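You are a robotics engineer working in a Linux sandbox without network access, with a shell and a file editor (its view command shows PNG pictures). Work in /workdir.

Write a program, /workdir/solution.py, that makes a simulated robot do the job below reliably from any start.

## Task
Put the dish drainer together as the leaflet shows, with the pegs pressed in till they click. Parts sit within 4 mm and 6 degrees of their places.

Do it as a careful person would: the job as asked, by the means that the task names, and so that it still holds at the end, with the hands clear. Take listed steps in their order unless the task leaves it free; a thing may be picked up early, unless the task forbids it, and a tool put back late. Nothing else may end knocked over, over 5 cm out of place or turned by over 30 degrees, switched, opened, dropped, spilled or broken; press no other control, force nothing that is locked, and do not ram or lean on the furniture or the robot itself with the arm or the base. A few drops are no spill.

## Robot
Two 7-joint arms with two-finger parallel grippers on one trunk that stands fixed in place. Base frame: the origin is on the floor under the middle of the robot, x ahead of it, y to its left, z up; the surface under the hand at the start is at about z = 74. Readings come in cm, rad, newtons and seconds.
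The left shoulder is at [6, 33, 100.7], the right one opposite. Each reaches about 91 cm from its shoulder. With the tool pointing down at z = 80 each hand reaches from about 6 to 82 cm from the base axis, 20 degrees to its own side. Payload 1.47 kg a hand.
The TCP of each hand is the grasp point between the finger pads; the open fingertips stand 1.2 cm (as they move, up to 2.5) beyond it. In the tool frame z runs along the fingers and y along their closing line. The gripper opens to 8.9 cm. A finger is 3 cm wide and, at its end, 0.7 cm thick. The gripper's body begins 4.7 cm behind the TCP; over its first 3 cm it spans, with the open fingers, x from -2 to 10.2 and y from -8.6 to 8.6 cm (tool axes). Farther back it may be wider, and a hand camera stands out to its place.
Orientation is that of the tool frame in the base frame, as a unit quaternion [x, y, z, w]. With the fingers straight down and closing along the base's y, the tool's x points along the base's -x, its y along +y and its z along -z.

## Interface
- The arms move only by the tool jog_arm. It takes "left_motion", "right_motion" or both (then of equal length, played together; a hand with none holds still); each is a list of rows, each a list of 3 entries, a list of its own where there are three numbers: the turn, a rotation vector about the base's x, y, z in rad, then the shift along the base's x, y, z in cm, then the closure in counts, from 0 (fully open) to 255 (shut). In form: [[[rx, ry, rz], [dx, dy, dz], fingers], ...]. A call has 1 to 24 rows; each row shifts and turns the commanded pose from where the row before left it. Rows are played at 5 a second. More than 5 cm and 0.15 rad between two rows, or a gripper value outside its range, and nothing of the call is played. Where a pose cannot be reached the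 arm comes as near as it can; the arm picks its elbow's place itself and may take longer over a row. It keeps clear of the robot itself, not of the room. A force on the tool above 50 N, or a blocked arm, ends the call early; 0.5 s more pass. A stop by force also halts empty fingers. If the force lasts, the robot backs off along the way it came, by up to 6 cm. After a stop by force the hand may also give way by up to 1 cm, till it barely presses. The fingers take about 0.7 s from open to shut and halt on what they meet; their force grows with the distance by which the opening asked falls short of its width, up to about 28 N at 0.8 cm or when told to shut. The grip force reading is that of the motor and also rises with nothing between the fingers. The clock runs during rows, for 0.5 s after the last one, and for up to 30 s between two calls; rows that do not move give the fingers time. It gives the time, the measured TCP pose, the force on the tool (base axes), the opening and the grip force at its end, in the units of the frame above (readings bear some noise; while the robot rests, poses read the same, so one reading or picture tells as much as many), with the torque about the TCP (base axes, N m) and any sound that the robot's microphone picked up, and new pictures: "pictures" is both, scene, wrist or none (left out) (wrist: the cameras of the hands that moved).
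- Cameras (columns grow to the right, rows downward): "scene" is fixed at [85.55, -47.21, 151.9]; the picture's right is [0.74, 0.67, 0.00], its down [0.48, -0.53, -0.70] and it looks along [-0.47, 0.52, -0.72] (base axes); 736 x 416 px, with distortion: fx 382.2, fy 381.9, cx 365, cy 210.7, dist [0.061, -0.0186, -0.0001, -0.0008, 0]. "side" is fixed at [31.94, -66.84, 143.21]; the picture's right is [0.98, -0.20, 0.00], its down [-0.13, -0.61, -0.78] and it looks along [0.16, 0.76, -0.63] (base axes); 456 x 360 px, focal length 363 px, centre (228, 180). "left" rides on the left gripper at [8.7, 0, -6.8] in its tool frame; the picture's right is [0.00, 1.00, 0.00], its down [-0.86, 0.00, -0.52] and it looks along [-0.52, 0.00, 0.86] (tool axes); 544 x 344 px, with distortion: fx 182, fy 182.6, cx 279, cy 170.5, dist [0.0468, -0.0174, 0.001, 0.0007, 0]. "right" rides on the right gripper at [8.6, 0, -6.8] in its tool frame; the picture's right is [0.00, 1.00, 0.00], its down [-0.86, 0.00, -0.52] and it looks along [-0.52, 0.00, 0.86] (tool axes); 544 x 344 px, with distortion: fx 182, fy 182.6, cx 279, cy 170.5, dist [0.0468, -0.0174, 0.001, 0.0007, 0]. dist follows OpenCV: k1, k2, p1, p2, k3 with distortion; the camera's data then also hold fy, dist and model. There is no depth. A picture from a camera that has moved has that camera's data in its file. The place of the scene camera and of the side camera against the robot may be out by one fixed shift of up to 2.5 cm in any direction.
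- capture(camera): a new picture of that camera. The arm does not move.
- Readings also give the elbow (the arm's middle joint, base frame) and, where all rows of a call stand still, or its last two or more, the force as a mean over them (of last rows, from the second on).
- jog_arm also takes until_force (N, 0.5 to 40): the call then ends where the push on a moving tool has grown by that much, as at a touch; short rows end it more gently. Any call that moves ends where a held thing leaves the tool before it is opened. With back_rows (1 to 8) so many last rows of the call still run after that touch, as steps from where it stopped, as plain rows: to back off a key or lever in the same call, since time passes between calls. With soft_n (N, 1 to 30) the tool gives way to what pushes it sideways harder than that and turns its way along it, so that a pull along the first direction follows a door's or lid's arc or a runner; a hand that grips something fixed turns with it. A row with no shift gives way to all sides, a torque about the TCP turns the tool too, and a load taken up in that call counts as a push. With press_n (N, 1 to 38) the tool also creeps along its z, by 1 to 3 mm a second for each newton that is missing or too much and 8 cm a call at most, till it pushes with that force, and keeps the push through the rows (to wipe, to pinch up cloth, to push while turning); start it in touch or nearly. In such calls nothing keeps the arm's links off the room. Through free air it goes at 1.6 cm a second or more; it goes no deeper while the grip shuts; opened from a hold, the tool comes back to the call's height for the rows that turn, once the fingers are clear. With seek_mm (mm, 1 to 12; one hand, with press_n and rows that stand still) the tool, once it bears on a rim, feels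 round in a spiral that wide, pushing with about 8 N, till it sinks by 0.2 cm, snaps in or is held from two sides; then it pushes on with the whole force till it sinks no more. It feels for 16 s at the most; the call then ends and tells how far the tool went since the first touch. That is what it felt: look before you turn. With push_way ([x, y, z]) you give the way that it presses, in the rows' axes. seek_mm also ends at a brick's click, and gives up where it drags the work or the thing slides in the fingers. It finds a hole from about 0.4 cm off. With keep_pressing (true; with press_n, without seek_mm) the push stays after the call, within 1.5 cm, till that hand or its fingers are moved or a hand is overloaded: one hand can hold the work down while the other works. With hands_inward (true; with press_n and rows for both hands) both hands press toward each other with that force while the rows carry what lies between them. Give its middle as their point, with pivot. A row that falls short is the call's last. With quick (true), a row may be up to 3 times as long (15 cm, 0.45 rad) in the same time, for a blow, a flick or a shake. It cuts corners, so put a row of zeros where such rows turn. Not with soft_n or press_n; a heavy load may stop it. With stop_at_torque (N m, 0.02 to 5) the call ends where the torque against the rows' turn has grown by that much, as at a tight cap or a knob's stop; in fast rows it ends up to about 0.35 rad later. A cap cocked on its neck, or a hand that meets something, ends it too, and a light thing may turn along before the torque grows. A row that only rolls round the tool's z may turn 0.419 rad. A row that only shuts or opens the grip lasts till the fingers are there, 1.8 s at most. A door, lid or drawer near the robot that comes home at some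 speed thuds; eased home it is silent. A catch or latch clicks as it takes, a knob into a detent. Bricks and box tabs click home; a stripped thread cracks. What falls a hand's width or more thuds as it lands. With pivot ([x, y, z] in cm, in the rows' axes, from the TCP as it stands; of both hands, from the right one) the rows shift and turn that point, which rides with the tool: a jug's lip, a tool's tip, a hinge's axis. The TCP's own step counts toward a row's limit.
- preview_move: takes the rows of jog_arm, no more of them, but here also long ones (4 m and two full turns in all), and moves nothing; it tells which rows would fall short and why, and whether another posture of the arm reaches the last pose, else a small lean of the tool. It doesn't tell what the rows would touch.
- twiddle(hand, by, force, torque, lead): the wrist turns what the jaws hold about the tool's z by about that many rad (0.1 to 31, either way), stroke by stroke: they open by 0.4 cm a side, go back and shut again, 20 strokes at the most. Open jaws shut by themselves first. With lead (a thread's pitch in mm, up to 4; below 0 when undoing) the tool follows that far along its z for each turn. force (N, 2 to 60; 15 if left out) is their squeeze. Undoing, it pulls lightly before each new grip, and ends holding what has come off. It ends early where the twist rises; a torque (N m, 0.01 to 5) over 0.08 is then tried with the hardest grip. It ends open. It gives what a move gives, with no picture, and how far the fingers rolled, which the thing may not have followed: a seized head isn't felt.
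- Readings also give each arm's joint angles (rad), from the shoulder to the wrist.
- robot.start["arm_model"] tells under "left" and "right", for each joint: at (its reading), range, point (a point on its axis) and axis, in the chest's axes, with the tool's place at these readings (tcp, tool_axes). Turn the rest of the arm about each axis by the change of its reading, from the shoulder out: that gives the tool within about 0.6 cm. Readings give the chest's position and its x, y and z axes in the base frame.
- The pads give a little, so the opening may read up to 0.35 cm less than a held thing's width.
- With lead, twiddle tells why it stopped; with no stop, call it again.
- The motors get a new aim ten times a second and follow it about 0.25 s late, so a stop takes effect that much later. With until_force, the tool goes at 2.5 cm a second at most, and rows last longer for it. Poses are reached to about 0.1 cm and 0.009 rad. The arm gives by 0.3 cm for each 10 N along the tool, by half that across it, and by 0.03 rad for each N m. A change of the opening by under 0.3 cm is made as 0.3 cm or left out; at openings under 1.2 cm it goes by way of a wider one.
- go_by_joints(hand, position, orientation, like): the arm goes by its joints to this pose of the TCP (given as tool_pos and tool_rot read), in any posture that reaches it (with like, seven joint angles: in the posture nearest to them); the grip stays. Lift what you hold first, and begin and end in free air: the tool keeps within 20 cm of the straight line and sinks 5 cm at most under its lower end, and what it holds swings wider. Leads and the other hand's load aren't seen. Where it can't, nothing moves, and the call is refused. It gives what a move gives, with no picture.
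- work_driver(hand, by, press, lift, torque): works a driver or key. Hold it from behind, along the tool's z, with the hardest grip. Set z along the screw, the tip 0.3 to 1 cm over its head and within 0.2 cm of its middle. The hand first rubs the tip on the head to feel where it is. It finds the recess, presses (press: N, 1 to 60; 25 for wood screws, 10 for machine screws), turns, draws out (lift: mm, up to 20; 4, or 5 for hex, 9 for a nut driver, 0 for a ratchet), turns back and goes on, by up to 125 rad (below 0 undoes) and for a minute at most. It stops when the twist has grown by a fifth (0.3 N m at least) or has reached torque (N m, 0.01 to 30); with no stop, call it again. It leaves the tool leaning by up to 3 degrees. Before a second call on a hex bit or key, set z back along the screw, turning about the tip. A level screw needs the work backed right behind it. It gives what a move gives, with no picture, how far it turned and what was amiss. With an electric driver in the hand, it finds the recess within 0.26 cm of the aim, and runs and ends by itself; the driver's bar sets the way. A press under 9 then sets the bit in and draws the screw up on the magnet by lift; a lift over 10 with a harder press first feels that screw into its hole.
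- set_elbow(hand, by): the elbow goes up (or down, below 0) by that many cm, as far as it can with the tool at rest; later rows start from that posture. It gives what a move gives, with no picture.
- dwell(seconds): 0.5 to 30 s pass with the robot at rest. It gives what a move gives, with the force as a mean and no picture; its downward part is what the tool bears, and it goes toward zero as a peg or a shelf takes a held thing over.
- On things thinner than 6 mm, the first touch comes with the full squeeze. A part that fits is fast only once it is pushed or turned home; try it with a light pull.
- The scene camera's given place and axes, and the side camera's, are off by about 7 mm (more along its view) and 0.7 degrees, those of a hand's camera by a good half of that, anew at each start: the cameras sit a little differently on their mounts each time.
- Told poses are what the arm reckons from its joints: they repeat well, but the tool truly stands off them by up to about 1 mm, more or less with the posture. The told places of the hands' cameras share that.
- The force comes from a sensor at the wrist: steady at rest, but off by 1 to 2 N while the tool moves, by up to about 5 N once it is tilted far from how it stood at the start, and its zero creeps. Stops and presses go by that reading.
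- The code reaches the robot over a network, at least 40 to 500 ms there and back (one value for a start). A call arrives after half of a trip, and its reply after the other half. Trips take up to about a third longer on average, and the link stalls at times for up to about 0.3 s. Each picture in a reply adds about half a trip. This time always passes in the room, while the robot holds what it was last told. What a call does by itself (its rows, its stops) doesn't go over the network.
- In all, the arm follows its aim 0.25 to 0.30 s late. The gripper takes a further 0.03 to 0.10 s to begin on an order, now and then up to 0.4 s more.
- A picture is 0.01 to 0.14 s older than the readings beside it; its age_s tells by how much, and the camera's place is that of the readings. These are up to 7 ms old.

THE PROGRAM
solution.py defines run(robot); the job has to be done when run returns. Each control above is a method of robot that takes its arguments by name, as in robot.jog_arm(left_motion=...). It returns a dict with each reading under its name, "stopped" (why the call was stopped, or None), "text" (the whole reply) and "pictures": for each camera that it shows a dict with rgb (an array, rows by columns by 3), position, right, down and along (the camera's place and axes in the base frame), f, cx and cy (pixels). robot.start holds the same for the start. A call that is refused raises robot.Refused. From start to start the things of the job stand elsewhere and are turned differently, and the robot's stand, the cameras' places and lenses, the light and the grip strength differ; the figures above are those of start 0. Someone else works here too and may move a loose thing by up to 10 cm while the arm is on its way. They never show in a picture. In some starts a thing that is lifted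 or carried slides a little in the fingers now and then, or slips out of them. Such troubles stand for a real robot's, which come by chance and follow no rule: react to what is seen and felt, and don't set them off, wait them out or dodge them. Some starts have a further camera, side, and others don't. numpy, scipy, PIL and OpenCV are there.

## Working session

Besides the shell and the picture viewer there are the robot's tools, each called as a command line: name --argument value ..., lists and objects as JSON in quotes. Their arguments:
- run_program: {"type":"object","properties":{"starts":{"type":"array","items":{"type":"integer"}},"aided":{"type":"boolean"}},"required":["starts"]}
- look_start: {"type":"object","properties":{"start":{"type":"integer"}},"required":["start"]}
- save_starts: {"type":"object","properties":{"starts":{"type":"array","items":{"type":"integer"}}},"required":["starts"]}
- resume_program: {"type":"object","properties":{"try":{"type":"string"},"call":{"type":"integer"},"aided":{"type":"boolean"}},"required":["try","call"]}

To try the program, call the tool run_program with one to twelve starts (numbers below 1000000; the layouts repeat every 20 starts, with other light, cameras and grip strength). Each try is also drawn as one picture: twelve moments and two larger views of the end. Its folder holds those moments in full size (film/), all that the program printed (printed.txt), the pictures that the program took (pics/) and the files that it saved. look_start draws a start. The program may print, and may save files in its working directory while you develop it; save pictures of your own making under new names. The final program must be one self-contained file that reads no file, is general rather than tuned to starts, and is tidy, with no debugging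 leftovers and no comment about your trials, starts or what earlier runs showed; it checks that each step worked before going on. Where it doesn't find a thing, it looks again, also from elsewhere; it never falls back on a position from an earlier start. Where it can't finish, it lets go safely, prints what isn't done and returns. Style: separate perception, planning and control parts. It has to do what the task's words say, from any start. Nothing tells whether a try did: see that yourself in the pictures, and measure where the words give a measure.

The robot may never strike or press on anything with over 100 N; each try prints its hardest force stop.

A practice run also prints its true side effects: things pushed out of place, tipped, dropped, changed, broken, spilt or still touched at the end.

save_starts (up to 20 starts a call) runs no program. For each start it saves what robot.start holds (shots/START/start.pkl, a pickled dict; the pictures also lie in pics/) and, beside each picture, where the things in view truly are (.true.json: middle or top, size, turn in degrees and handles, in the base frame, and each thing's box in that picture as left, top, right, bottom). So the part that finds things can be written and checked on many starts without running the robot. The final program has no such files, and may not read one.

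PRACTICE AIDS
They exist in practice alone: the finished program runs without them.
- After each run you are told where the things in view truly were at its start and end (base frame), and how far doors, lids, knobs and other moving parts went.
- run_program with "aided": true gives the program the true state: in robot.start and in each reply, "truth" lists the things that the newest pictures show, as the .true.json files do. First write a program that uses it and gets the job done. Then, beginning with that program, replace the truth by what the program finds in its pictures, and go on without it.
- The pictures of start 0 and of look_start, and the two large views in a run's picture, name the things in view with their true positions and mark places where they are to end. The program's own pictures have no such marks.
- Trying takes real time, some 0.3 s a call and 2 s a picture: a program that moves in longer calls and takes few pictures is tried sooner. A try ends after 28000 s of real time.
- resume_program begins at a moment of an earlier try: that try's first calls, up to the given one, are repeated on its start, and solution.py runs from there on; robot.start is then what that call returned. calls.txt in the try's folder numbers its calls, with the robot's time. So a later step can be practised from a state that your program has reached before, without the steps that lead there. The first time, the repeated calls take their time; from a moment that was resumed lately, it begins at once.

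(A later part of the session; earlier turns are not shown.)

```bash
cd /workdir; sed -n 1,345p src/d_plan.py
```

```text
# ======================================================================================== planning

FINGERS_DOWN = frame(np.diag([1.0, -1.0, -1.0]))
STRAIGHT_ELBOW = 0.8            # the elbow joint stays bent by more than this
WRIST_ROLL_LIMIT = 2.7
TRUNK_ROOM = 21.0               # in front of the trunk, the wrist stays beyond this x
VIEW_AIM = 13.0                 # what is looked at lies this many degrees above the picture's middle


def tool_down(azimuth, lean=0.0):
    """Fingers down with the camera on the side of `azimuth`; `lean` swings the fingertips to that side."""
    return turn("z", azimuth) @ turn("y", -lean) @ FINGERS_DOWN


def looking_at(target, distance, azimuth, off):
    """The tool pose whose camera sees the target above the fingers, from `off` degrees off the vertical."""
    camera = np.asarray(target, float) + distance * (turn("z", azimuth) @ turn("y", off))[:3, 2]
    tool = tool_down(azimuth, CAMERA_LEAN - VIEW_AIM - off)
    return shift(*(camera - tool[:3, :3] @ CAMERA_IN_TOOL)) @ tool


class Kinematics:
    """One arm's joints, for judging reach and for turning the wrist the way round that it can go."""

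    def __init__(self, start, hand):
        model = start["arm_model"][hand]
        chest = frame(np.array(start["chest axes"]).T, start["chest position"])
        self.home, self.limits = np.array(model["at"]), np.array(model["range"])
        self.points, self.axes = carry(chest, model["point"]), np.array(model["axis"]) @ chest[:3, :3].T
        self.axes /= norm(self.axes, axis=1)[:, None]
        self.tool = chest @ frame(np.array(model["tool_axes"]).T, model["tcp"])
        self.shoulder = self.points[0]
        self.side = math.copysign(1, self.shoulder[1])

    def forward(self, joints):
        """The tool's pose, and a point and the direction of each joint's axis."""
        matrix, origin, points, axes = np.eye(3), np.zeros(3), [], []
        for point, axis, angle in zip(self.points, self.axes, joints - self.home):
            points.append(matrix @ point + origin)
            axes.append(matrix @ axis)
            step = rotation(axes[-1] * angle)
            matrix, origin = step @ matrix, step @ (origin - points[-1]) + points[-1]
        return frame(matrix, origin) @ self.tool, np.array(points), np.array(axes)

    def figure(self, joints, opening):
        """Points on the hand and on the arm from the elbow on."""
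        return np.r_[carry(self.forward(joints)[0], hand_cloud(opening)[::7]), self.forearm(joints)]

    def forearm(self, joints):
        points = self.forward(joints)[1]
        middles = np.r_[np.linspace(points[3], points[5], 8), (points[5:6] + points[6:7]) / 2]
        return (middles[:, None] + 6 * np.r_[np.eye(3), -np.eye(3)]).reshape(-1, 3)

    def bearing(self, point):
        return math.degrees(math.atan2(point[1] - self.shoulder[1], point[0] - self.shoulder[0]))

    def upper_arm_upright(self, point):
        """Joint angles that hold the hand high, fingers down, in the direction of a point."""
        return np.array([math.radians(self.bearing(point)) * self.axes[0][2], 0, 0, 1.7, 0, math.pi - 1.7, 0])

    def solve(self, goal):
        """Joint angles for the goal with the elbow up, or None."""
        joints = self.upper_arm_upright(goal[:3, 3]) + (0, 0.2, 0, 0.1, 0, -0.3, 0)
        pose, _, axes = self.forward(joints)
        joints[6] = math.atan2(axes[6] @ np.cross(pose[:3, 0], goal[:3, 0]), pose[:3, 0] @ goal[:3, 0])
        free = [0, 1, 3, 4, 5, 6]
        for _ in range(25):
            pose, points, axes = self.forward(joints)
            error = np.r_[goal[:3, 3] - pose[:3, 3], 30 * rotvec(goal @ inv(pose))]
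            if norm(error) < 0.03:
                joints[6] = (joints[6] + math.pi) % (2 * math.pi) - math.pi
                return joints
            jacobian = np.c_[np.cross(axes, pose[:3, 3] - points), 30 * axes].T[:, free]
            step = np.linalg.solve(jacobian.T @ jacobian + np.eye(6), jacobian.T @ error)
            joints[free] += step / max(1, abs(step).max() / 0.4)
        return None

    def near_trunk(self, joints, leeway):
        x, y, _ = self.forward(joints)[1][5]
        return x < TRUNK_ROOM - 8 * leeway and y * self.side < abs(self.shoulder[1]) - 8

    def allows(self, joints, leeway=0.0):
        return (joints is not None and joints[3] > STRAIGHT_ELBOW - leeway and joints[5] > 0.15 - leeway and not self.near_trunk(joints, leeway)
                and np.all(joints > self.limits[:, 0] + 0.1) and np.all(joints < self.limits[:, 1] - 0.1))

    def reaches(self, goal):
        return self.allows(self.solve(goal))

    def strain(self, goal, terrain=None, leeway=0.0):
        """0 for a comfortable pose, more near the arm's limits; infinite beyond them, or if the forearm meets the terrain."""
        joints = self.solve(goal)
        if not self.allows(joints, leeway) or abs(joints[6]) > WRIST_ROLL_LIMIT + leeway or terrain and terrain.lift(np.eye(4), self.forearm(joints)):
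            return math.inf
        return 2 * max(0, 1.1 - joints[3]) + max(0, abs(joints[6]) - 1.8) + max(0, 0.4 - joints[5])

    def path(self, start, joints, goal):
        """Poses along the straight line to the goal, each within one row's reach of the one before."""
        target = self.solve(goal)
        if abs(joints[2]) > math.pi / 2:        # the same posture, by way of the shoulder's other solution
            joints = np.r_[joints[0] - math.copysign(math.pi, joints[0]), -joints[1], joints[2] - math.copysign(math.pi, joints[2]), joints[3:]]

        def attitude(t):
            if target is None:
                return rotation(t * rotvec(goal @ inv(start))) @ start[:3, :3]
            return rotation((1 - t) * slack) @ self.forward(joints + t * (target - joints))[0][:3, :3]

        slack = rotvec(start @ inv(self.forward(joints)[0]))
        probes = [attitude(t) for t in np.linspace(0, 1, 21)]
        sweep = 20 * max(norm(rotvec(b @ a.T)) for a, b in zip(probes, probes[1:]))
        count = max(1, math.ceil(sweep / 0.13), math.ceil(gap(start, goal) / 4))
        return [frame(attitude(t), start[:3, 3] + t * (goal[:3, 3] - start[:3, 3]))
                for t in np.linspace(0, 1, count + 1)[1:-1]] + [goal]


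def room_for(kind, pose, obstacles):
    """The least room beside a part that is let down to `pose`."""
    half = np.array(kind.size) / 2
    column = np.array([[(-half[0], -half[1], 0.3), (half[0], half[1], 30)]])
    return box_distance(carry(inv(pose), obstacles), column).min()


class Terrain:
    """A height map of the table and of what stands on it, widened by a margin, for moves through the air."""
    ORIGIN, SHAPE = np.array([-10.0, -110.0]), (140, 220)

    def __init__(self, world, but=(), margin=3):
        points = world.obstacles(but)
        heights = np.full(self.SHAPE, world.table + max(BOARD_TOP, world.unknown))
        if world.base is not None and world.unknown <= PARTS_HEIGHT:
            heights[self.cells(carry(world.base, grid(span(-16, 16, 0.5), span(-10.5, 10.5, 0.5), (0,))))] = world.table + BASE_RIM
        np.maximum.at(heights, self.cells(points), points[:, 2])
        self.heights = ndimage.maximum_filter(heights, size=2 * margin + 1)
        self.ceiling = world.table + PARTS_HEIGHT + 1.0

    def cells(self, points):
        return tuple(np.clip(np.rint(points[:, :2] - self.ORIGIN).astype(int), 0, np.array(self.SHAPE) - 1).T)

    def lift(self, tool, body, spare=1.5):
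        """How much higher the tool has to be for `body` (points in the tool frame) to pass over everything."""
        points = carry(tool, body)
        return max(0.0, (self.heights[self.cells(points)] + spare - points[:, 2]).max())

    def hover(self, tool, body):
        return raised(tool, self.lift(tool, body))

    def cruise(self, arm, tool, body):
        """The tool raised, as far as the arm reaches, till it would pass over any part, wherever that has been put."""
        low = self.hover(tool, body)
        for rise in np.arange(self.ceiling - carry(low, body)[:, 2].min(), 0, -2.0):
            if arm.reaches(raised(low, rise)):
                return raised(low, rise)
        return low


def hand_body(opening, kind=None, part_in_tool=None):
    """Points on the hand and on what it holds, in the tool frame."""
    body = np.concatenate([grid(*box.T) for box in gripper_boxes(opening)] + [WRIST_SWEEP])
    return body if kind is None else np.r_[body, carry(part_in_tool, kind.cloud[::3])]


def route(arm, terrain, start, joints, goal, body):
    """Poses that lead from start, straight up and then over the terrain, to above the goal."""
    level = [start] + arm.path(start, joints, goal)
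    far = abs(carry(start, body) - carry(goal, body))[:, :2].max() > 6
    heights = np.array([(terrain.cruise(arm, pose, body) if far else terrain.hover(pose, body))[2, 3] for pose in level])
    for k in range(1, len(level) - 1):
        if arm.reaches(raised(level[k], min(heights[:k].max(), heights[k + 1:].max()) - level[k][2, 3])):
            heights[k] = max(heights[k], min(heights[:k].max(), heights[k + 1:].max()))
    corners = [start] + [raised(pose, z - pose[2, 3]) for pose, z in zip(level, heights)]
    poses = []
    for a, b in zip(corners, corners[1:]):
        if gap(a, b) > 0.05 or angle_between(a, b) > 0.05:
            poses += straight(a, b)
    return poses


def straight(a, b, step=4.5):
    count = max(1, math.ceil(gap(a, b) / step), math.ceil(angle_between(a, b) / 8.2))
    swing = rotvec(b @ inv(a))
    return [frame(rotation(t * swing) @ a[:3, :3], a[:3, 3] + t * (b[:3, 3] - a[:3, 3]))
            for t in np.linspace(0, 1, count + 1)[1:]]


@dataclass
class Hold:
    """A way to hold a part."""
    tool_in_part: np.ndarray
    point: np.ndarray           # of the part, between the pads
    width: float                # of the part there
    cost: float
    fitting: bool               # the part can be put into its seat when it is held so
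    head_on: bool = False       # the hand comes and goes along its fingers, and not from above

    @property
    def release(self):
        """The opening that lets go."""
        return self.width + 1.2

    def way(self, pose):
        """Along which the open hand leaves the part at `pose`."""
        _, closing, fingers = (pose @ self.tool_in_part)[:3, :3].T
        return -fingers if self.head_on else unit(UP - closing[2] * closing)

    def pivot(self, kind):
        """The frame in the part about which it can turn between the pads: y along their closing line, x along a hoop's wire."""
        across, closing, _ = self.tool_in_part[:3, :3].T
        if kind in HOOPS:
            across = unit(np.cross(closing, np.cross(np.eye(3)[0 if self.point[2] == kind.hold[2] else 2], closing)))
        return frame(np.c_[across, closing, np.cross(across, closing)], self.point)


@dataclass
class Transfer:
    arm: Kinematics
    hold: Hold
    opening: float              # of the fingers on their way to the part
    target: np.ndarray          # where the part is to go, or to be handed over
    cost: float


LEANS = (0, 10, -10, 20, -20, 30, -30, 38, -38)
HOOP_ROLLS = {20: 0.0, -20: 0.0, 30: 0.6, -30: 0.6, 10: 0.6, -10: 0.6, 0: 1.2}    # a rolled hoop shows its legs to the camera
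MOST_LEEWAY = 0.2               # also granted once a part is in the hand, which is never quite as it was planned
TIP_ROOM = 0.16                 # kept under the fingertips till they feel their way down


def seat_holds(kind):
    """The ways to hold a part for fitting it, the cheapest first."""
    found = []
    rolls = HOOP_ROLLS if kind in HOOPS else {0: 0.0}
    for side, roll, lean, (rank, depth) in itertools.product(kind.turns if kind is PEG else (0, 180), rolls, LEANS, enumerate(kind.depths)):
        point, cost = np.array(kind.hold, float), 0.3 * rank + rolls[roll] + (lean / 20) ** 2
        if kind is SPOUT:       # a finger that leans outward has to keep off the base's rim
            point[0] += 1.5 * max(0, tool_down(side, lean)[0, 2])
            cost += 0.4 * (side == 0)
        tool = shift(*point) @ turn("x", roll) @ tool_down(side, lean) @ shift(z=depth - fingertip(kind.width))
        found.append(Hold(tool, point, kind.width, cost, fitting=True))
    return sorted(found, key=lambda hold: hold.cost)


def pinch_tool(level, lean, depth, width):
    """A tool pose that leans from the frame `level`, with its pads' deepest corner `depth` past that frame's origin.

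    Also gives how far that origin lies inside the pads.
    """
    sine, cosine = abs(math.sin(math.radians(lean))), math.cos(math.radians(lean))
    inward = min(1.5, depth / (2 * sine)) if lean else 1.5
    inside = (depth - inward * sine) / cosine
    return level @ turn("y", lean) @ shift(math.copysign(1.5 - inward, lean), 0, inside - fingertip(width)), inside


def any_holds(kind, down, tips_over_floor=lambda tool, width: math.inf):
    """The ways to get hold of a part anyhow, the fingers pointing more or less along `down`; the cheapest first."""
    found = []
    for point, axis, width in kind.pinches:
        closings = [axis]
        if kind.rod:
            square = unit(np.cross(axis, down + 1e-3))
            closings = [rotation(axis * math.radians(roll)) @ square for roll in (0, 18, -18, 36, -36)]
        for closing, sign in itertools.product(closings, (1, -1)):
            slope = math.degrees(math.asin(min(1, abs(closing @ down))))
            if slope > 40:
                continue
            fingers = unit(down - (down @ closing) * closing)
            level = frame(np.c_[np.cross(sign * closing, fingers), sign * closing, fingers], point)
            for lean, depth in itertools.product((0, 15, -15, 30, -30, 45, -45, 57, -57), (1.5, 0.7)):
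                lack = TIP_ROOM + 0.01 - tips_over_floor(pinch_tool(level, lean, depth, width)[0], width)
                if depth > 1 and lack > 0.8:
                    continue
                depth -= max(0, lack) / math.cos(math.radians(slope))
                if depth < (0.3 if lean or slope > 6 else -0.06):
                    continue
                tool, inside = pinch_tool(level, lean, depth, width)
                cost = (0.5 + (lean / 25) ** 2 + (slope / 20) ** 2 + max(0, 1 - inside) + (width in (WALL, SPOUT.size[0]))
                        + 0.1 * norm(np.cross(point - kind.middle, down)))
                found += [Hold(tool, point, width, cost + 0.1 * head_on, False, head_on) for head_on in ((False, True) if lean else (True,))]
    return sorted(found, key=lambda hold: hold.cost)


def by_the_edges(part, hold):
    """True if the divider lies flat, and the hold gives just its thin edges to the very ends of the pads."""
    return part.kind is DIVIDER and hold.width > 1 and abs(part.pose[2, 1]) > 0.9


def room_on_way(points, tool, opening, way, length=12.0):
    """The least distance between the points and the hand, at `tool` and on the straight way there from `length` along `way`."""
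    boxes, room = gripper_boxes(opening), 2.0
    local, step = carry(inv(tool), points[norm(points - carry(tool, (0, 0, -8)), axis=1) < 24]), way @ tool[:3, :3]
    for along in np.arange(0, length + 0.1, 1.5):
        near = local - along * step
        near = near[np.all((near > (-8.5, -11, -34)) & (near < (13, 11, 4.5)), axis=1)]
        room = min(room, box_distance(near, boxes).min(initial=room))
    return room


def between_pads(points, tool, width):
    """True if any of the points would be caught between the fingers."""
    return box_distance(carry(inv(tool), points), np.array([[(-1.5, -width / 2, -2), (1.5, width / 2, fingertip(width))]])).min() == 0


@functools.cache
def underside(opening):
    """The points of the hand that can come nearest to the table."""
    boxes = gripper_boxes(opening)
    return np.concatenate([grid(span(*x, 0.5), y, z) for x, y, z in boxes[[0, 1, 8, 9, -1]].transpose(0, 2, 1)])


def over_floor(world, tool, opening):
    """The least height of the hand over the surfaces under it."""
    points = carry(tool, underside(opening))
    return (points[:, 2] - world.floor(points, 0.4)).min()


def clearance(world, obstacles, tool, opening, way=UP):
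    """The least room that the hand has at `tool` and on its way there."""
    return min(over_floor(world, tool, opening) + 0.3, room_on_way(obstacles, tool, opening, way))


def alike(kind, pose):
    """The poses in which a part looks as it does in this one."""
    return [pose @ turn("z", angle) for angle in kind.turns]


class Planner:
    """Chooses hands, holds and places for the parts."""

    def __init__(self, world, arms):
        self.world, self.arms = world, arms
        self.setbacks, self.random = 0, np.random.default_rng(0)

    def whim(self):
        """A random cost that grows with each setback, so that a plan that has failed isn't just repeated."""
        return self.setbacks * self.random.random()

    @property
    def leeway(self):
        """By how much the margins to the joints' limits (in rad) and to other things (in cm) are cut; it grows with the setbacks."""
        return min(0.1 * self.setbacks, MOST_LEEWAY)

    def strain(self, arm, terrain, kind, pose, hold, leeway):
        tool = pose @ hold.tool_in_part
        low = arm.strain(tool, terrain, leeway)
        if low == math.inf:
            return low
        return low + arm.strain(terrain.hover(tool, hand_body(hold.width, kind, inv(hold.tool_in_part))), None, leeway)
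```

```bash
cd /workdir; sed -n 345,700p src/d_plan.py
```

```text
        return low + arm.strain(terrain.hover(tool, hand_body(hold.width, kind, inv(hold.tool_in_part))), None, leeway)

    def holds_on(self, part):
        """The ways to get hold of a part as it lies."""
        return any_holds(part.kind, -UP @ part.pose[:3, :3],
                         lambda tool, width: min(over_floor(self.world, part.pose @ tool, width + spare) for spare in (0, 1.4)))

    def picks(self, part, holds, ignore=()):
        """The Transfers, still without a target, that can take the part up, in the order of the holds."""
        obstacles, terrain = self.world.obstacles([part, *ignore]), Terrain(self.world, [part, *ignore])
        arms = [arm for arm in self.arms.values() if norm(part.pose[:2, 3] - arm.shoulder[:2]) < 85]
        own = carry(part.pose, part.kind.cloud)
        for hold in holds:
            tool, way, least = part.pose @ hold.tool_in_part, hold.way(part.pose), 0.25 - self.leeway if part.astray else 0.45 - 2 * self.leeway
            if (over_floor(self.world, tool, hold.width) < TIP_ROOM - 0.01 or room_on_way(obstacles, tool, hold.width, way, 0) < least
                    or between_pads(obstacles, tool, hold.width)):
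                continue
            for spare in (1.3, 0.9) if hold.width == WALL or by_the_edges(part, hold) else (2.4, 1.4, 0.9):
                opening = min(FULL_OPENING, hold.width + spare)
                room = clearance(self.world, obstacles, tool, opening, way)
                if room >= least and (hold.fitting or room_on_way(own, tool, opening, way) > 0.25):
                    for arm in arms:
                        cost = self.strain(arm, terrain, part.kind, part.pose, hold, self.leeway) + 0.3 * (arm.shoulder[1] * part.pose[1, 3] < 0)
                        if cost < math.inf:
                            yield Transfer(arm, hold, opening, None, hold.cost + cost + max(0, 1 - room) + (spare < 1) + self.whim())
                    break

    def place(self, arm, terrain, obstacles, kind, target, hold, leeway=0.0):
        tool = target @ hold.tool_in_part
        room = min(clearance(self.world, obstacles, tool, hold.release, hold.way(target)),
                   clearance(self.world, obstacles, tool, hold.width))
        return self.strain(arm, terrain, kind, target, hold, leeway) + max(0, 0.8 - room) if room >= 0.3 - leeway else math.inf

    def unblocked(self, kind, targets, ignore=()):
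        """The targets that no loose part is in the way of."""
        loose = self.world.part_cloud([*self.world.seated(), *ignore])
        return [target for target in targets if room_for(kind, target, loose) > 0.8]

    def best_target(self, arm, targets):
        """Of some poses, the one that the arm can best bring its load to as it holds it now, or None."""
        obstacles, terrain = self.world.obstacles(), Terrain(self.world)
        targets = self.unblocked(arm.load, targets)
        costs = [self.place(arm, terrain, obstacles, arm.load, target, arm.hold, MOST_LEEWAY) for target in targets]
        return targets[np.argmin(costs)] if min(costs, default=math.inf) < math.inf else None

    def transfer(self, part, picks, targets, ignore=()):
        """The best of the picks that brings the part to one of the target poses, or None."""
        obstacles, terrain = self.world.obstacles([part, *ignore]), Terrain(self.world, [part, *ignore])
        targets, best = self.unblocked(part.kind, targets, [part, *ignore]), Transfer(None, None, 0, None, math.inf)
        for pick in picks if targets else ():
            if pick.hold.cost >= best.cost:
                break
            for target in targets if pick.cost < best.cost else ():
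                cost = pick.cost + self.place(pick.arm, terrain, obstacles, part.kind, target, pick.hold)
                if cost < best.cost:
                    best = replace(pick, target=target, cost=cost)
        return best if best.arm else None

    def to_seat(self, part, seat, ignore=()):
        picks = self.picks(part, seat_holds(part.kind), ignore)
        return self.transfer(part, picks, alike(part.kind, self.world.base @ seat), ignore)

    def free_spots(self, kind, but=()):
        """Poses on the cup board where a part would stand free, the roomiest first."""
        world = self.world
        obstacles = np.r_[world.obstacles(but), carry(world.base @ STEPS[0][1], box_skin((-3, 9), (-7, 7), (0, 9), 1.5))]
        obstacles = obstacles[obstacles[:, 2] > world.table + BOARD_TOP + 0.3]
        reach = norm(kind.size[:2]) / 2
        spots = []
        for x, y in grid(span(-BOARD_HALF[0] + reach, BOARD_HALF[0] - reach, 2), span(-BOARD_HALF[1] + reach, BOARD_HALF[1] - reach, 2)):
            pose = world.cup_board @ shift(x, y, BOARD_TOP)
            spots.append((norm(obstacles[:, :2] - pose[:2, 3], axis=1).min() - reach, pose))
        chosen = []
        for room, pose in sorted(spots, key=lambda spot: -spot[0]):
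            if room > 1.0 and all(gap(pose, other) > 4.5 for other in chosen):
                chosen.append(pose)
        return chosen[:6]

    def any_picks(self, part, ignore=()):
        holds = sorted(self.holds_on(part) + (seat_holds(part.kind) if tilt_of(part.pose) < 30 else []), key=lambda hold: hold.cost)
        return self.picks(part, holds, ignore)

    def level_pick(self, part):
        """A Transfer whose fingers close level on a fitted part, and so get in between its neighbours; or None."""
        return next(self.picks(part, [hold for hold in seat_holds(part.kind) if abs(hold.tool_in_part[2, 1]) < 0.01]), None)

    def resting_poses(self, kind, pose, spot):
        """Poses on a free spot for a part that is in `pose` now: upright if it nearly is, else in the same attitude."""
        attitude = np.eye(4) if kind in (CUP, SPOUT) and tilt_of(pose) < 30 else frame(pose[:3, :3])
        points = carry(attitude, kind.cloud)
        resting = shift(*-points.mean(axis=0)[:2], -points[:, 2].min()) @ attitude
        return [spot @ turn("z", angle) @ resting for angle in range(0, 360, 45)]

    def aside(self, part, then):
        """A Transfer of the part to a free spot, after which the plan `then()` can be made; or None."""
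        old, picks = part.pose, list(itertools.islice(self.any_picks(part), 16))
        for spot in self.free_spots(part.kind, [part]) if picks else ():
            moves = []
            for target in self.resting_poses(part.kind, old, spot):
                move = self.transfer(part, picks, [target])
                if move:
                    part.pose = move.target
                    follow = then()
                    part.pose = old
                    moves += [(move.cost + 2 * follow.cost, move)] if follow else []
            if moves:
                return min(moves, key=lambda entry: entry[0])[1]
        return None

    def make_way(self, part, seat):
        """For a part that can't go to its seat: (part to set aside, its Transfer), or None."""
        others = [other for other in self.world.parts if other.seat is None and not other.in_holder and other is not part]
        plan = self.to_other_hand if part.astray else self.to_seat

        def first_pick(ignore=()):
            return next(self.any_picks(part, ignore), None)

        options = [(other, lambda: plan(part, seat)) for other in others if plan(part, seat, [other])]
        if not part.in_holder and not part.astray:
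            options.append((part, lambda: plan(part, seat)))
            if not first_pick():
                options += [(other, first_pick) for other in others if first_pick([other])]
            elif not plan(part, seat, others):
                options.append((part, lambda: plan(part, seat, others)))
        for moved, then in options:
            move = self.aside(moved, then)
            if move:
                return moved, move
        return None

    def slots(self, kind):
        """The poses in which a hoop or the divider can be put back on its board."""
        return [pose for kinds, slot in self.world.empty_holders() if kind in kinds and kind is not PEG for pose in alike(kind, slot)]

    def dig_out(self, part):
        """If fitted parts keep the hands from a fallen one: (the one that was fitted last, its Transfer back to its board). Else None."""
        fitted = [other for other in self.world.seated() if other.kind not in (SPOUT, PEG)]
        if next(self.any_picks(part), None) or not next(self.any_picks(part, fitted), None):
            return None
        for other in (other for other in reversed(fitted) if other.kind is fitted[-1].kind):
            move = (self.aside(other, lambda: self.to_seat(other, other.seat)) if other.kind is CUP
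                    else self.transfer(other, self.picks(other, seat_holds(other.kind)), self.slots(other.kind)))
            if move:
                return other, move
        return None

    def clear_base(self, kind):
        """The next move that gets a fallen part out of the base while a part of another kind is due, or None."""
        for part in self.world.parts:
            if part.astray and part.kind is not kind and np.all(abs(carry(inv(self.world.base), part.centre)[:2]) < BASE_HALF):
                move = self.aside(part, lambda: next(self.any_picks(part), None))
                return (part, move) if move else self.dig_out(part)
        return None

    def fitting_holds(self, arm, kind, seat, ignore=()):
        """Some of the cheapest holds with which the arm can put a part into the seat."""
        obstacles, terrain = self.world.obstacles(ignore), Terrain(self.world, ignore)
        targets, found = self.unblocked(kind, alike(kind, self.world.base @ seat), ignore), []
        for hold in seat_holds(kind):
            costs = (self.place(arm, terrain, obstacles, kind, target, hold) for target in targets)
            cost = next((cost for cost in costs if cost < math.inf), None)
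            if cost is not None:
                found.append(replace(hold, cost=hold.cost + cost))
            if len(found) == 24:
                break
        return found

    def meeting(self, giver, given, kind, holds):
        """The Transfer by which the other arm takes a part out of the giver's hand with one of the holds, or None."""
        taker, terrain, moves = giver.other, Terrain(self.world), []
        for hold, room in itertools.islice(open_beside(given, kind, holds), 5):
            costs = [(giver.strain(pose @ given.tool_in_part) + cost, pose) for pose, cost in meeting_poses(terrain, giver, given, hold, kind)]
            for cost, pose in costs:
                tool = pose @ hold.tool_in_part
                cost += taker.strain(tool) + taker.strain(tool @ shift(z=-HAND_OVER_WAY)) + self.whim() if cost < math.inf else 0
                moves.append(Transfer(taker, hold, min(FULL_OPENING, hold.width + 2.4), pose, cost + hold.cost + max(0, 1.5 - room)))
        return min((move for move in moves if move.cost < math.inf), key=lambda move: move.cost, default=None)

    def hand_over(self, giver, given, kind, fitting):
        """The meeting after which the taker can fit the part; else one after which the giver can take it back and fit it.

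        `fitting` gives each arm's fitting holds.
        """
        move = self.meeting(giver, given, kind, fitting[giver.other])
        if move is None and fitting[giver]:
            sides = np.r_[np.eye(3), -np.eye(3)]
            holds = [hold for down in sides[sides @ given.tool_in_part[:3, 2] < 0.4] for hold in any_holds(kind, down) if hold.head_on and hold.cost < 4]
            holds = (hold for hold, _ in open_beside(given, kind, sorted(holds, key=lambda hold: hold.cost))
                     if next(open_beside(hold, kind, fitting[giver]), None))
            move = self.meeting(giver, given, kind, holds)
            return move and replace(move, cost=move.cost + 3)
        return move

    def to_other_hand(self, part, seat, ignore=()):
        """The best pick after which the part can get to its seat by way of the other hand, or None."""
        fitting = {arm: self.fitting_holds(arm, part.kind, seat, [part, *ignore]) for arm in self.arms.values()}
        picks = list(itertools.islice(self.any_picks(part, ignore), 60)) if any(fitting.values()) else []
        picks.sort(key=lambda pick: pick.cost + 3 * (next(open_beside(pick.hold, part.kind, fitting[pick.arm.other]), None) is None))
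        moves = (replace(pick, cost=pick.cost + meeting.cost) for pick in picks[:12]
                 for meeting in [self.hand_over(pick.arm, pick.hold, part.kind, fitting)] if meeting)
        return min(itertools.islice(moves, 4), key=lambda move: move.cost, default=None)

    def next_move(self, kind, seat):
        """The part to take up next for the seat, and its Transfer; that has a target only if the part is just set aside.

        Parts that have fallen come first. None if nothing helps.
        """
        parts = self.world.loose(kind)
        fallen, standing = [part for part in parts if part.astray], [part for part in parts if not part.astray]

        def onward(plan):
            return lambda part: (move := plan(part, seat)) and (part, replace(move, target=None))

        for group, plan in (([kind], self.clear_base), (fallen, onward(self.to_seat)), (fallen, onward(self.to_other_hand)), (fallen, self.dig_out),
                            (standing, onward(self.to_seat)), (parts, lambda part: self.make_way(part, seat)), (standing, onward(self.to_other_hand))):
            moves = [move for move in map(plan, group) if move]
            if moves:
                return min(moves, key=lambda move: move[1].cost)
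        return None

    def resting_place(self, arm):
        """A pose on a free spot where the arm can put its load down, or None."""
        pose = arm.pose @ arm.held
        slot = self.best_target(arm, self.slots(arm.load)) if arm.hold.fitting else None
        if slot is not None:
            return slot
        return self.best_target(arm, [target for spot in self.free_spots(arm.load) for target in self.resting_poses(arm.load, pose, spot)])

    def way_out(self, part, hold):
        """The shift by which a part in the fingers gets out from under other parts, so that it can be lifted."""
        others, obstacles = self.world.part_cloud([part]), cKDTree(self.world.obstacles([part]))
        points, tool = carry(part.pose, part.kind.cloud), part.pose @ hold.tool_in_part

        def covered(step):
            rise = (points + step)[:, None] + span(1, PARTS_HEIGHT, 0.4)[:, None] * UP
            return distances(others, rise.reshape(-1, 3)).min() < 0.4

        if not covered(np.zeros(3)):
            return np.zeros(3)
        steps = [length * unit(ray + rise * UP) for length in range(2, 14) for rise in (0.15, 0.4, 0.8) for ray in ring(1, 0, 24)]
        for step in steps:
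            touches = sum((obstacles.query(points + share * step)[0] < 0.3).sum() for share in span(1 / norm(step), 1, 0.5 / norm(step)))
            if not touches and not covered(step) and room_on_way(obstacles.data, tool, hold.width, unit(step), norm(step)) > 0.2:
                return step
        return np.zeros(3)


HAND_OVER_WAY = 13.0


def open_beside(given, kind, holds, least=0.5):
    """(hold, room) for those of the holds that a second hand can take while the first keeps the hold `given`."""
    giver = carry(given.tool_in_part, hand_cloud(given.release))
    for hold in holds:
        tool, opening = hold.tool_in_part, min(FULL_OPENING, hold.width + 2.4)
        if tool[:3, 2] @ given.tool_in_part[:3, 2] < 0.45:
            room = room_on_way(giver, tool, opening, -tool[:3, 2], 6)
            if room > least and (hold.fitting or room_on_way(kind.cloud, tool, opening, -tool[:3, 2], 6) > 0.4):
                yield hold, room


def meeting_poses(terrain, giver, given, taken, kind):
    """(pose, cost) for a part between the two hands, each pointing at it from its own side."""
    a, b = given.tool_in_part[:3, 2], taken.tool_in_part[:3, 2]
    across = unit(a - b)
    down = unit(a + b + 1e-3 * np.cross(across, (0.5, 0.6, 0.7)))
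    axes = np.c_[np.cross(across * giver.side, down), -across * giver.side, -down]
    middle = (given.point + taken.point) / 2
    body = np.r_[kind.cloud[::3], carry(given.tool_in_part, hand_body(given.width)), carry(taken.tool_in_part, hand_body(taken.width)),
                 carry(taken.tool_in_part @ shift(z=-HAND_OVER_WAY), WRIST_SWEEP)]
    for pitch, roll, yaw in itertools.product(range(-90, 91, 30) if a @ b < -0.8 else (0, -30, -60), (0, 25, -25), (0, 25, -25)):
        pose = shift(46, 0, terrain.ceiling + 3) @ turn("z", yaw) @ turn("x", roll) @ turn("y", pitch) @ frame(axes.T) @ shift(*-middle)
        yield terrain.hover(pose, body), (abs(roll) + abs(yaw)) / 80 + abs(pitch) / 200


def viewpoint(arm, terrain, body, target, distance, side, slant):
    """A reachable tool pose from which the camera sees the target from about that side, or None."""
    for off in (slant, slant - 12, slant + 12, slant - 24, slant - 36, slant - 48):
        for extra in (0, 3, 6, 10):
            tool = looking_at(target, distance + extra, arm.bearing(target) + side, off)
            if terrain.lift(tool, body) == 0:
                if arm.strain(tool) < 0.8:
                    return tool
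                break
    return None


def viewpoints(arm, terrain, body, targets, distance, count, slants, sides=range(-135, 136, 15)):
    """Up to `count` viewpoints on well spread sides; they take turns at the targets and the slants."""
    sides = [side for side in sides if viewpoint(arm, terrain, body, targets[0], distance, side, slants[0]) is not None]
    picks = sorted(set(np.rint(np.linspace(0, len(sides) - 1, count)).astype(int))) if sides else []
    poses = [viewpoint(arm, terrain, body, targets[n % len(targets)], distance, sides[k], slants[n % len(slants)])
             for n, k in enumerate(picks)]
    return [pose for pose in poses if pose is not None]


def view_of_base(arm, terrain, body, base, tool):
    """A pose, turned like `tool` and as near the base's best view as the arm gets, from which to measure the base."""
    sight = (tool @ turn("y", VIEW_AIM - CAMERA_LEAN))[:3, 2]
    best = carry(base, (0, 0, BASE_RIM)) - 23 * sight - carry(tool, CAMERA_IN_TOOL)
    for share in (0.7, 0.4, 0):
        pose = terrain.hover(shift(*(share * best[:2]), max(best[2], 3)) @ tool, body)
        if arm.strain(pose) < math.inf:
            return pose
    return terrain.hover(tool, body)


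def showing_height(kind):
    """How high over its seat a part is held to be measured; a low hoop has to show above the tall ones."""
    return 8.0 if kind is LOW_HOOP else kind.entry + 1.5


def taking_views(taker, giver, terrain, pose, hold):
    """Poses from which the taker looks at the part at `pose` in the giver's hand; the last is where it sets out to take it."""
    busy = np.r_[giver.figure(giver.joints, giver.opening), carry(pose, giver.load.cloud)]
    tool = pose @ hold.tool_in_part
    swung = [tool @ turn(axis, angle) @ shift(z=-HAND_OVER_WAY) for axis, angle in (("x", 28), ("y", 20), ("x", -28), ("y", -20))]
    usable = [view for view in swung if taker.strain(view) < 2 and terrain.lift(view, taker.body) == 0
              and room_on_way(busy, view, FULL_OPENING, UP, 0) >= 2]
    return usable[:3] + [tool @ shift(z=-HAND_OVER_WAY)]


def watching(watcher, terrain, worker, point):
    """A pose from which the watcher sees what the worker holds at `point` along the closing line, clear of the worker; or None."""
    busy, body = worker.figure(worker.joints, worker.opening), watcher.body
    closing, options = worker.pose[:3, 1], []
    for azimuth, off, distance in itertools.product(range(0, 360, 20), (55, 40, -40, -55), (27, 33)):
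        tool = looking_at(point, distance, azimuth, off)
        squareness = abs(unit(carry(tool, CAMERA_IN_TOOL) - point) @ closing)
        if squareness > 0.35 and terrain.lift(tool, body) == 0:
            options.append((watcher.strain(tool) + 3 * (1 - squareness) + distance / 15, tool))
    for cost, tool in sorted(options, key=lambda option: option[0]):
        if cost == math.inf:
            break
        way = [watcher.solve(pose) for pose in watcher.path(watcher.pose, watcher.joints, tool)[::-2]]
        if all(joints is None or distances(watcher.figure(joints, watcher.opening), busy).min() > 6 for joints in way):
            return tool
    return None


def gripped(hold, seen):
    """The hold as it is once the pads have centred the part, seen at `seen` in the tool frame, and turned it square to themselves."""
    planned = inv(hold.tool_in_part)
    matrix = rotation((0, rotvec(seen @ inv(planned))[1], 0)) @ planned[:3, :3]
    return replace(hold, tool_in_part=inv(frame(matrix, carry(seen, hold.point) * (1, 0, 1) - matrix @ hold.point)))
```

```bash
cd /workdir; cat src/b_kit.py
```

```text
# ========================================================================= the kit and the gripper
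# A part's frame has its origin in the middle of its underside, z up, and y the way the fingers close on it.

@dataclass(eq=False)
class Kind:
    name: str
    shade: str                  # what it looks like
    size: tuple                 # along x, y, z
    pieces: list                # convex pieces whose union gives the outline
    cloud: np.ndarray           # surface points, for clearance
    core: np.ndarray            # points within the outline, for searching
    turns: tuple                # turns about z that leave the part looking the same
    entry: float                # how far it sinks from first meeting its seat till it is home
    hold: tuple                 # the point that goes between the pads for fitting it
    width: float                # between the pads there
    depths: tuple               # how far the fingertips may pass that point, best first
    pinches: list               # (point, axis, width) wherever it can be gripped; the pads close along the axis,
    rod: bool = False           # or across it if the part is a round rod

    @property
    def middle(self):
        return np.array([0, 0, self.size[2] / 2])


WALL = 0.28                     # of the cup and of the spout
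WIRE_RADIUS = 0.3
HOOP_BEND = 2.0


def pinches(xs, ys, zs, axis, width):
    return [(point, np.eye(3)["xyz".index(axis)], width) for point in grid(xs, ys, zs)]


def prism(outline_xz, y_low, y_high):
    return np.array([(x, y, z) for x, z in outline_xz for y in (y_low, y_high)], float)


def hoop_kind(name, half_span, height):
    top, bend = height - WIRE_RADIUS, HOOP_BEND
    leg = [(half_span, 0, z) for z in span(0, top - bend, 0.5)[:-1]]
    arc = [(half_span - bend + bend * math.cos(a), 0, top - bend + bend * math.sin(a)) for a in span(0, math.pi / 2, 0.25)[:-1]]
    half = np.array(leg + arc + [(x, 0, top) for x in span(half_span - bend, 0, 0.5)])
    wire = np.r_[half, half[-2::-1] * (-1, 1, 1)]
    straight_bar = half_span - bend - 1.0
    return Kind(name, "chrome", (2 * (half_span + WIRE_RADIUS), 0.6, height), [wire],
                cloud=np.concatenate([wire + (0, y, z) for y, z in ((WIRE_RADIUS, 0), (-WIRE_RADIUS, 0), (0, WIRE_RADIUS))]),
                core=wire, turns=(0, 180), entry=1.9, hold=(0, 0, top), width=0.6, depths=(1.8, 1.4, 1.0), rod=True,
                pinches=(pinches((-half_span, half_span), (0,), span(0.6, top - bend - 1.0, 1.2), "z", 0.6)
                         + pinches(span(-straight_bar, straight_bar, 1.3), (0,), (top,), "x", 0.6)))


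def spout_kind():
    wall = [(-2.7, 0), (2.7, 0), (2.7, 0.9), (0.2, 2.05), (-2.7, 2.05)]
    ear = [(-2.7, 0), (-2.35, 0), (-2.35, 2.05), (-2.7, 2.05)]
    pieces = [grid((-2.7, 2.7), (-1.7, 1.7), (0, 0.3)), prism(wall, 1.4, 1.7), prism(wall, -1.7, -1.4),
              prism(ear, 1.4, 2.4), prism(ear, -2.4, -1.4)]
    cloud = grid(span(-2.7, 2.7, 0.45), span(-1.7, 1.7, 0.45), span(0, 2.1, 0.45))
    cloud = cloud[((abs(cloud[:, 1]) == 1.7) | (cloud[:, 2] == 0)) & (cloud[:, 2] < 2.35 - 0.46 * cloud[:, 0])]
    core = grid(span(-2.4, 2.4, 0.6), span(-1.4, 1.4, 0.7), (0.3, 1.0, 1.7))
    return Kind("spout", "green", (5.4, 4.8, 2.2), pieces, cloud=np.r_[cloud, grid((-2.7, -2.4), (-2.4, 2.4), span(0, 2.1, 0.45))],
                core=np.r_[core[core[:, 2] < 2.0 - 0.46 * core[:, 0]], grid((-2.5,), (-2.1, 2.1), (0.3, 1.0, 1.7))],
                turns=(0,), entry=2.3, hold=(0.3, 0, 1.3), width=3.4, depths=(1.0, 0.6, 0.2),
                pinches=(pinches((-0.4, 0.4, 1.2), (0,), (0.6, 1.2), "y", 3.4) + pinches((-0.4, 0.4, 1.2), (-1.55, 1.55), (1.3,), "y", WALL)
                         + pinches((0,), (0,), (0.3,), "x", 5.4) + pinches((-1.2,), (-1.4, 1.4), (1.03,), "z", 2.05)
                         + pinches((-2.0, 2.0), (0,), (0.15,), "z", WALL)))


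def cup_kind():
    corner = 0.55
    outline = np.concatenate([ring(corner, 0)[np.arange(4 * k, 4 * k + 5) % 16] + (sx * (4.45 - corner), sy * (2.75 - corner), 0)
                              for k, (sx, sy) in enumerate(((1, 1), (-1, 1), (-1, -1), (1, -1)))])
    return Kind("cup", "green", (9.0, 5.6, 9.5), [np.r_[outline, outline + 9.4 * UP]],
                cloud=box_skin((-4.5, 4.5), (-2.8, 2.8), (9.5, 0)), core=box_skin((-4.1, 4.1), (-2.4, 2.4), (0.4, 9.1), 1.0),
                turns=(0, 180), entry=1.6, hold=(0, 0, 7.8), width=5.6, depths=(1.6, 0.8),
                pinches=(pinches((-2.5, 0, 2.5), (0,), (1.7, 4.75, 7.8), "y", 5.6)
                         + pinches((-4.36, 4.36), (-0.6, 0, 0.6), (8.9,), "x", WALL) + pinches((-2.3, 2.3), (-2.66, 2.66), (8.9,), "y", WALL)))


def divider_kind():
    plate = [(-2.38, 0), (2.38, 0), (2.38, 8.9), (1.35, 9.45), (-1.35, 9.45), (-2.38, 8.9)]
    tab = [(-1.35, 8.0), (1.35, 8.0), (1.35, 10.85), (1.0, 11.15), (-1.0, 11.15), (-1.35, 10.85)]
    return Kind("divider", "cream", (4.8, 0.3, 11.2), [prism(plate, -0.15, 0.15), prism(tab, -0.15, 0.15)],
                cloud=np.r_[box_skin((-2.4, 2.4), (-0.15, 0.15), (0, 9.0)), box_skin((-1.4, 1.4), (-0.15, 0.15), (9.0, 11.2))],
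                core=np.r_[grid(span(-2.1, 2.1, 0.7), (0,), span(0.3, 8.7, 0.7)), grid(span(-1, 1, 0.7), (0,), (9.4, 10.1, 10.8))],
                turns=(0, 180), entry=9.2, hold=(0, 0, 10.3), width=0.3, depths=(1.3, 0.7, 0.3),
                pinches=(pinches((0,), (0,), span(0.8, 8.0, 1.2), "x", 4.76) + pinches((0,), (0,), (11.0,), "x", 2.7)
                         + pinches((-1.5, 1.5), (0,), (1.0, 4.5, 8.0), "y", 0.3) + pinches((0,), (0,), (0.9, 10.3), "y", 0.3)))


def peg_kind():
    pieces = [np.r_[ring(0.3, 0), ring(0.4, 0.15), ring(0.4, 1.7)],
              np.r_[ring(0.95, 1.6), ring(0.95, 1.85), ring(0.65, 2.3)],
              np.r_[ring(0.66, 1.7), ring(0.6, 10.8), ring(0.45, 11.2), ring(0.2, 11.4)]]
    return Kind("peg", "green", (1.9, 1.9, 11.4), pieces,
                cloud=np.concatenate([ring(0.65 if z > 1.5 else 0.4, z, 6) for z in span(0, 11.4, 0.6)] + [ring(0.95, 1.7, 10)]),
                core=np.concatenate([grid((0,), (0,), span(0.2, 11.2, 0.5)), ring(0.7, 1.8, 4)] + [ring(0.35, z, 3) for z in span(2.5, 10.5, 1)]),
                turns=tuple(range(0, 360, 30)), entry=1.6, hold=(0, 0, 9.7), width=1.25, depths=(1.4,), rod=True,
                pinches=pinches((0,), (0,), span(4.0, 10.4, 1.1), "z", 1.25))


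SPOUT, CUP, DIVIDER, PEG = spout_kind(), cup_kind(), divider_kind(), peg_kind()
TALL_HOOP, LOW_HOOP = hoop_kind("tall hoop", 5.5, 9.8), hoop_kind("low hoop", 3.8, 6.4)
HOOPS = (TALL_HOOP, LOW_HOOP)

# The drainer's base: its x points to the end with the notch and the cup's collar.
BASE_HALF = (16.0, 10.5)
BASE_FLOOR, BASE_RIM, COLLAR_TOP, BORE_TOP, SOCKET_TOP = 0.88, 3.2, 2.4, 2.6, 2.8
TALL_XS, LOW_XS, PEG_XS = (-13.5, -9.9, -6.3, -2.7), (0.9, 4.5), (-11.5, -3.0, 5.5)
HOOP_Y, PEG_Y, NOTCH_Y = 3.0, -7.47, -5.5
COLLAR = (11.2, 4.2)
BORES = np.r_[grid(TALL_XS, (HOOP_Y + 5.5, HOOP_Y - 5.5), (BORE_TOP,)),
              grid(LOW_XS, (HOOP_Y + 3.8, HOOP_Y - 3.8), (BORE_TOP,)), grid(PEG_XS, (PEG_Y,), (BORE_TOP,))]
BORE_RADII = np.array([0.36] * 12 + [0.46] * 3)

# The leaflet's steps: each part with its seat in the base's frame.
STEPS = ([(SPOUT, upright(17.9, NOTCH_Y, 1.0, 0))]
         + [(TALL_HOOP, upright(x, HOOP_Y, BASE_FLOOR, 90)) for x in TALL_XS]
         + [(LOW_HOOP, upright(x, HOOP_Y, BASE_FLOOR, 90)) for x in LOW_XS]
         + [(CUP, upright(*COLLAR, BASE_FLOOR, 90)), (DIVIDER, upright(*COLLAR, 1.3, 0))]
         + [(PEG, upright(x, PEG_Y, 1.3, 0)) for x in PEG_XS])


def base_cloud():
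    faces = ((BASE_HALF, (0, BASE_RIM)), (np.subtract(BASE_HALF, 0.42), (BASE_RIM - 0.6, BASE_RIM)))
    walls = np.concatenate([box_skin((-x, x), (-y, y), zs, 0.6, lid=False) for (x, y), zs in faces])
    walls = walls[(walls[:, 0] < 15.5) | (abs(walls[:, 1] - NOTCH_Y) > 1.8)]
    sockets = [ring(2.1 * radius, z, 8) + (x, y, 0) for (x, y, _), radius in zip(BORES, BORE_RADII) for z in (1.8, SOCKET_TOP)]
    collar = box_skin((-3.15, 3.15), (-4.85, 4.85), (1.6, COLLAR_TOP), 0.6, lid=False) + (*COLLAR, 0)
    return np.concatenate([walls, collar] + sockets)


BASE_CLOUD = base_cloud()


def rectangle_marks(centre, half, z, corner, step):
    """Rows of a point on a level rectangle's sides, away from the corners, and the outward direction there."""
    marks = []
    for axis, sign in itertools.product((0, 1), (1, -1)):
        out, along = sign * np.eye(3)[axis], np.eye(3)[1 - axis]
        marks += [((*centre, z) + half[axis] * out + t * along, out)
                  for t in span(corner - half[1 - axis], half[1 - axis] - corner, step)]
    return np.array(marks)


# The light top faces of the rim and of the collar.
RIM_LINE, COLLAR_LINE = ((0, 0), (15.82, 10.28), BASE_RIM + 0.05), (COLLAR, (3.05, 4.75), COLLAR_TOP)
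BASE_LINES = np.r_[rectangle_marks(*RIM_LINE, 1.5, 1.0), rectangle_marks(*COLLAR_LINE, 0.9, 1.0)]
BASE_LINES = BASE_LINES[(BASE_LINES[:, 0, 0] < 15.5) | (abs(BASE_LINES[:, 0, 1] - NOTCH_Y) > 3.2)]
BASE_GLINTS = np.concatenate([rectangle_marks(*line, 0.2, 0.3)[:, 0] for line in (RIM_LINE, COLLAR_LINE)]
                             + [ring(radius + 0.2, 0.1, 10) + bore for bore, radius in zip(BORES, BORE_RADII)])

# The two boards that the parts come on: x along the long side, pointing away from the robot.
BOARD_HALF, BOARD_TOP = (15.0, 11.5), 0.9
BOARD_EDGES = rectangle_marks((0, 0), BOARD_HALF, BOARD_TOP, 0.8, 1.0)
HOOP_SLOTS = [upright(x, y, BOARD_TOP, 0) for x in (-7.6, 7.6) for y in (-7.5, 0, 7.5)]
DIVIDER_SLOT = upright(-9.97, -5.5, BOARD_TOP, 90)
PEG_HOLDERS = [upright(11.02, y, BOARD_TOP + 0.2, 0) for y in (8.0, 1.5, -5.0)]
HOOP_RAILS = np.concatenate([carry(slot, box_skin((-6.7, 6.7), (-0.9, 0.9), (0, 2.4), 0.7)) for slot in HOOP_SLOTS])
CUP_BOARD_HOLDERS = np.concatenate([carry(DIVIDER_SLOT, box_skin((-2.8, 2.8), (-0.7, 0.7), (0, 2.5)))]
                                   + [carry(holder, box_skin((-0.9, 0.9), (-0.9, 0.9), (0, 1.8))) for holder in PEG_HOLDERS])

# The leaflet leans back from its foot; x points away from the robot.
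LEAFLET_CLOUD = np.array([(0.59 * s, y, 0.81 * s) for s in span(0, 33, 1.0) for y in span(-21.5, 21.5, 1.0)])
LEAFLET_TILES = [np.array([(0.59 * s, y, 0.81 * s) for s in (low, low + 6) for y in (left, left + 7.5)])
                 for low in range(-1, 30, 6) for left in np.arange(-22.5, 22, 7.5)]

LEAFLET_HEIGHT, PARTS_HEIGHT = 27.0, 12.6

FULL_OPENING = 8.9
CAMERA_IN_TOOL = np.array([8.65, 0.0, -6.8])
CAMERA_LEAN = 31.0
WRIST_SWEEP = np.r_[ring(12.5, -21, 12), ring(12.5, -28, 12)]      # the wrist joint stands off the tool's axis, to any side


def fingertip(opening):
    """How far the fingertips stand beyond the TCP."""
    return math.sqrt(5.2 ** 2 - (opening / 2 - 1) ** 2) - 2.7


def gripper_boxes(opening):
    """The hand as boxes in the tool frame."""
    inner, tip = opening / 2, fingertip(opening)
    knee = np.array([inner + 1.4, tip - 4.6])
    corner = np.array([np.interp(opening, (0.7, 4.6, 8.9), values) for values in ((5.7, 7.3, 8.8), (-4.0, -5.3, -7.3))])
    side = [((-1.5, inner, tip - 1.0), (1.5, inner + 0.75, tip)), ((-1.5, inner, -5.0), (1.5, inner + 1.4, tip - 1.0))]
    for k in range(6):
        (y0, z0), y1 = knee + (corner - knee) * k / 6, knee[0] + (corner[0] - knee[0]) * (k + 1) / 6
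        side.append(((-1.5, y0, -9.0), (1.5, y1, z0)))
    other = [((low[0], -high[1], low[2]), (high[0], -low[1], high[2])) for low, high in side]
    body = [((-2.4, -5.4, -8.0), (2.4, 5.4, -4.7)), ((-3.8, -5.4, -19.0), (3.8, 5.4, -8.0)),
            ((-6.2, -1.6, -13.3), (-3.0, 1.6, -7.6)), ((-5.5, -5.5, -32.0), (5.5, 5.5, -19.0)),
            ((3.5, -1.0, -13.2), (8.0, 1.0, -9.0)), ((7.0, -1.8, -10.7), (10.9, 1.8, -6.3))]
    return np.array(side + other + body)


def hand_cloud(opening):
    """Points on the hand's surface in the tool frame, close together on the fingers."""
    return np.concatenate([box_skin(*box.T, 0.6 if box[1, 2] > -2 else 1.5) for box in gripper_boxes(opening)])


def sits_in(kind, pose):
    """True if a part with this pose in its seat's frame is home."""
    offset = carry(pose, kind.middle) - kind.middle
    askew = tilt_of(pose) if kind is PEG else angle_between(pose, np.eye(4))
    beside_groove = kind is DIVIDER and abs(carry(pose, kind.hold)[1]) > 0.35
    return norm(offset[:2]) < 0.45 and offset[2] < 0.25 and askew < 7 and not beside_groove


@dataclass(eq=False)
class Part:
    kind: Kind
    pose: np.ndarray
    seat: np.ndarray = None     # its pose in the base's frame, once it is fitted
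    in_holder: bool = False

    @property
    def centre(self):
        return carry(self.pose, self.kind.middle)

    @property
    def astray(self):
        """True for a loose part that doesn't stand as it was laid out."""
        return self.seat is None and not self.in_holder and (self.kind not in (CUP, SPOUT) or tilt_of(self.pose) > 30)


@dataclass
class World:
    """What is known of the work table. A part that a hand holds isn't among the parts."""
    table: float = 74.0
    unknown: float = LEAFLET_HEIGHT     # how high things that haven't been found yet may stand
    base: np.ndarray = None
    hoop_board: np.ndarray = None
    cup_board: np.ndarray = None
    leaflet: np.ndarray = None
    parts: list = field(default_factory=list)

    def move_base(self, pose):
        self.base = self.flat(pose)
        for part in self.seated():
            part.pose = self.base @ part.seat

    def flat(self, pose):
        return upright(*pose[:2, 3], self.table, yaw_of(pose))

    def seated(self):
        return [part for part in self.parts if part.seat is not None]

    def loose(self, *kinds):
        return [part for part in self.parts if part.seat is None and part.kind in kinds]

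    def free_bores(self):
        feet = [carry(part.seat, foot) for part in self.seated() if part.kind in (PEG, *HOOPS)
                for foot in (part.kind.pieces[0][0], part.kind.pieces[0][-1])]
        return [k for k, bore in enumerate(BORES) if all(norm((foot - bore)[:2]) > 1 for foot in feet)]

    def empty_holders(self):
        """(the kinds that it is for, pose) of each holder in which no part is known to stand."""
        holders = ([(HOOPS, self.hoop_board @ slot) for slot in HOOP_SLOTS] + [((DIVIDER,), self.cup_board @ DIVIDER_SLOT)]
                   + [((PEG,), self.cup_board @ holder) for holder in PEG_HOLDERS])
        return [(kinds, pose) for kinds, pose in holders if all(gap(part.pose, pose) > 3 for part in self.parts if part.in_holder)]

    def floor(self, points, margin=0.0):
        """Height of the surface under each point, or within the margin beside it."""
        height = np.full(len(points), self.table)
        for pose, half, top in ((self.hoop_board, BOARD_HALF, BOARD_TOP), (self.cup_board, BOARD_HALF, BOARD_TOP),
                                (self.base, BASE_HALF, BASE_FLOOR)):
            if pose is not None:
                height[np.all(abs(carry(inv(pose), points)[:, :2]) < np.add(half, margin), axis=1)] = self.table + top
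        return height

    def rested(self, kind, pose):
        """The pose, raised if the part would else reach into the surface under it."""
        points = carry(pose, kind.cloud)
        return raised(pose, np.clip(np.sort(self.floor(points) - points[:, 2])[-4], 0, 0.3))

    def open_steps(self):
        return [(kind, seat) for kind, seat in STEPS
                if not any(part.kind is kind and gap(part.seat, seat) < 0.1 for part in self.seated())]

    def add_found(self, kind, pose):
        """Takes note of a part that was missing. It counts as fitted if it has fallen right into a seat."""
        for seat in (seat @ turn("z", angle) for step, seat in self.open_steps() if step is kind for angle in kind.turns):
            if sits_in(kind, inv(self.base @ seat) @ pose):
                self.parts.append(Part(kind, self.base @ seat, seat))
                return
        self.parts.append(Part(kind, self.rested(kind, pose)))

    def lookalikes(self, kind, but=()):
        """Points on the known things that could be taken for a part of this kind."""
        things = [(part.pose, part.kind.cloud) for part in self.parts if part.kind.shade == kind.shade and part not in but]
        things += [(self.base, BASE_GLINTS)] if kind in HOOPS else []
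        return np.concatenate([carry(pose, cloud) for pose, cloud in things] + [np.zeros((0, 3))])

    def part_cloud(self, but=()):
        return np.concatenate([carry(part.pose, part.kind.cloud) for part in self.parts if part not in but] + [np.zeros((1, 3))])

    def obstacles(self, but=()):
        things = [(self.hoop_board, HOOP_RAILS), (self.cup_board, CUP_BOARD_HOLDERS), (self.leaflet, LEAFLET_CLOUD), (self.base, BASE_CLOUD)]
        return np.concatenate([carry(pose, cloud) for pose, cloud in things if pose is not None] + [self.part_cloud(but)])
```

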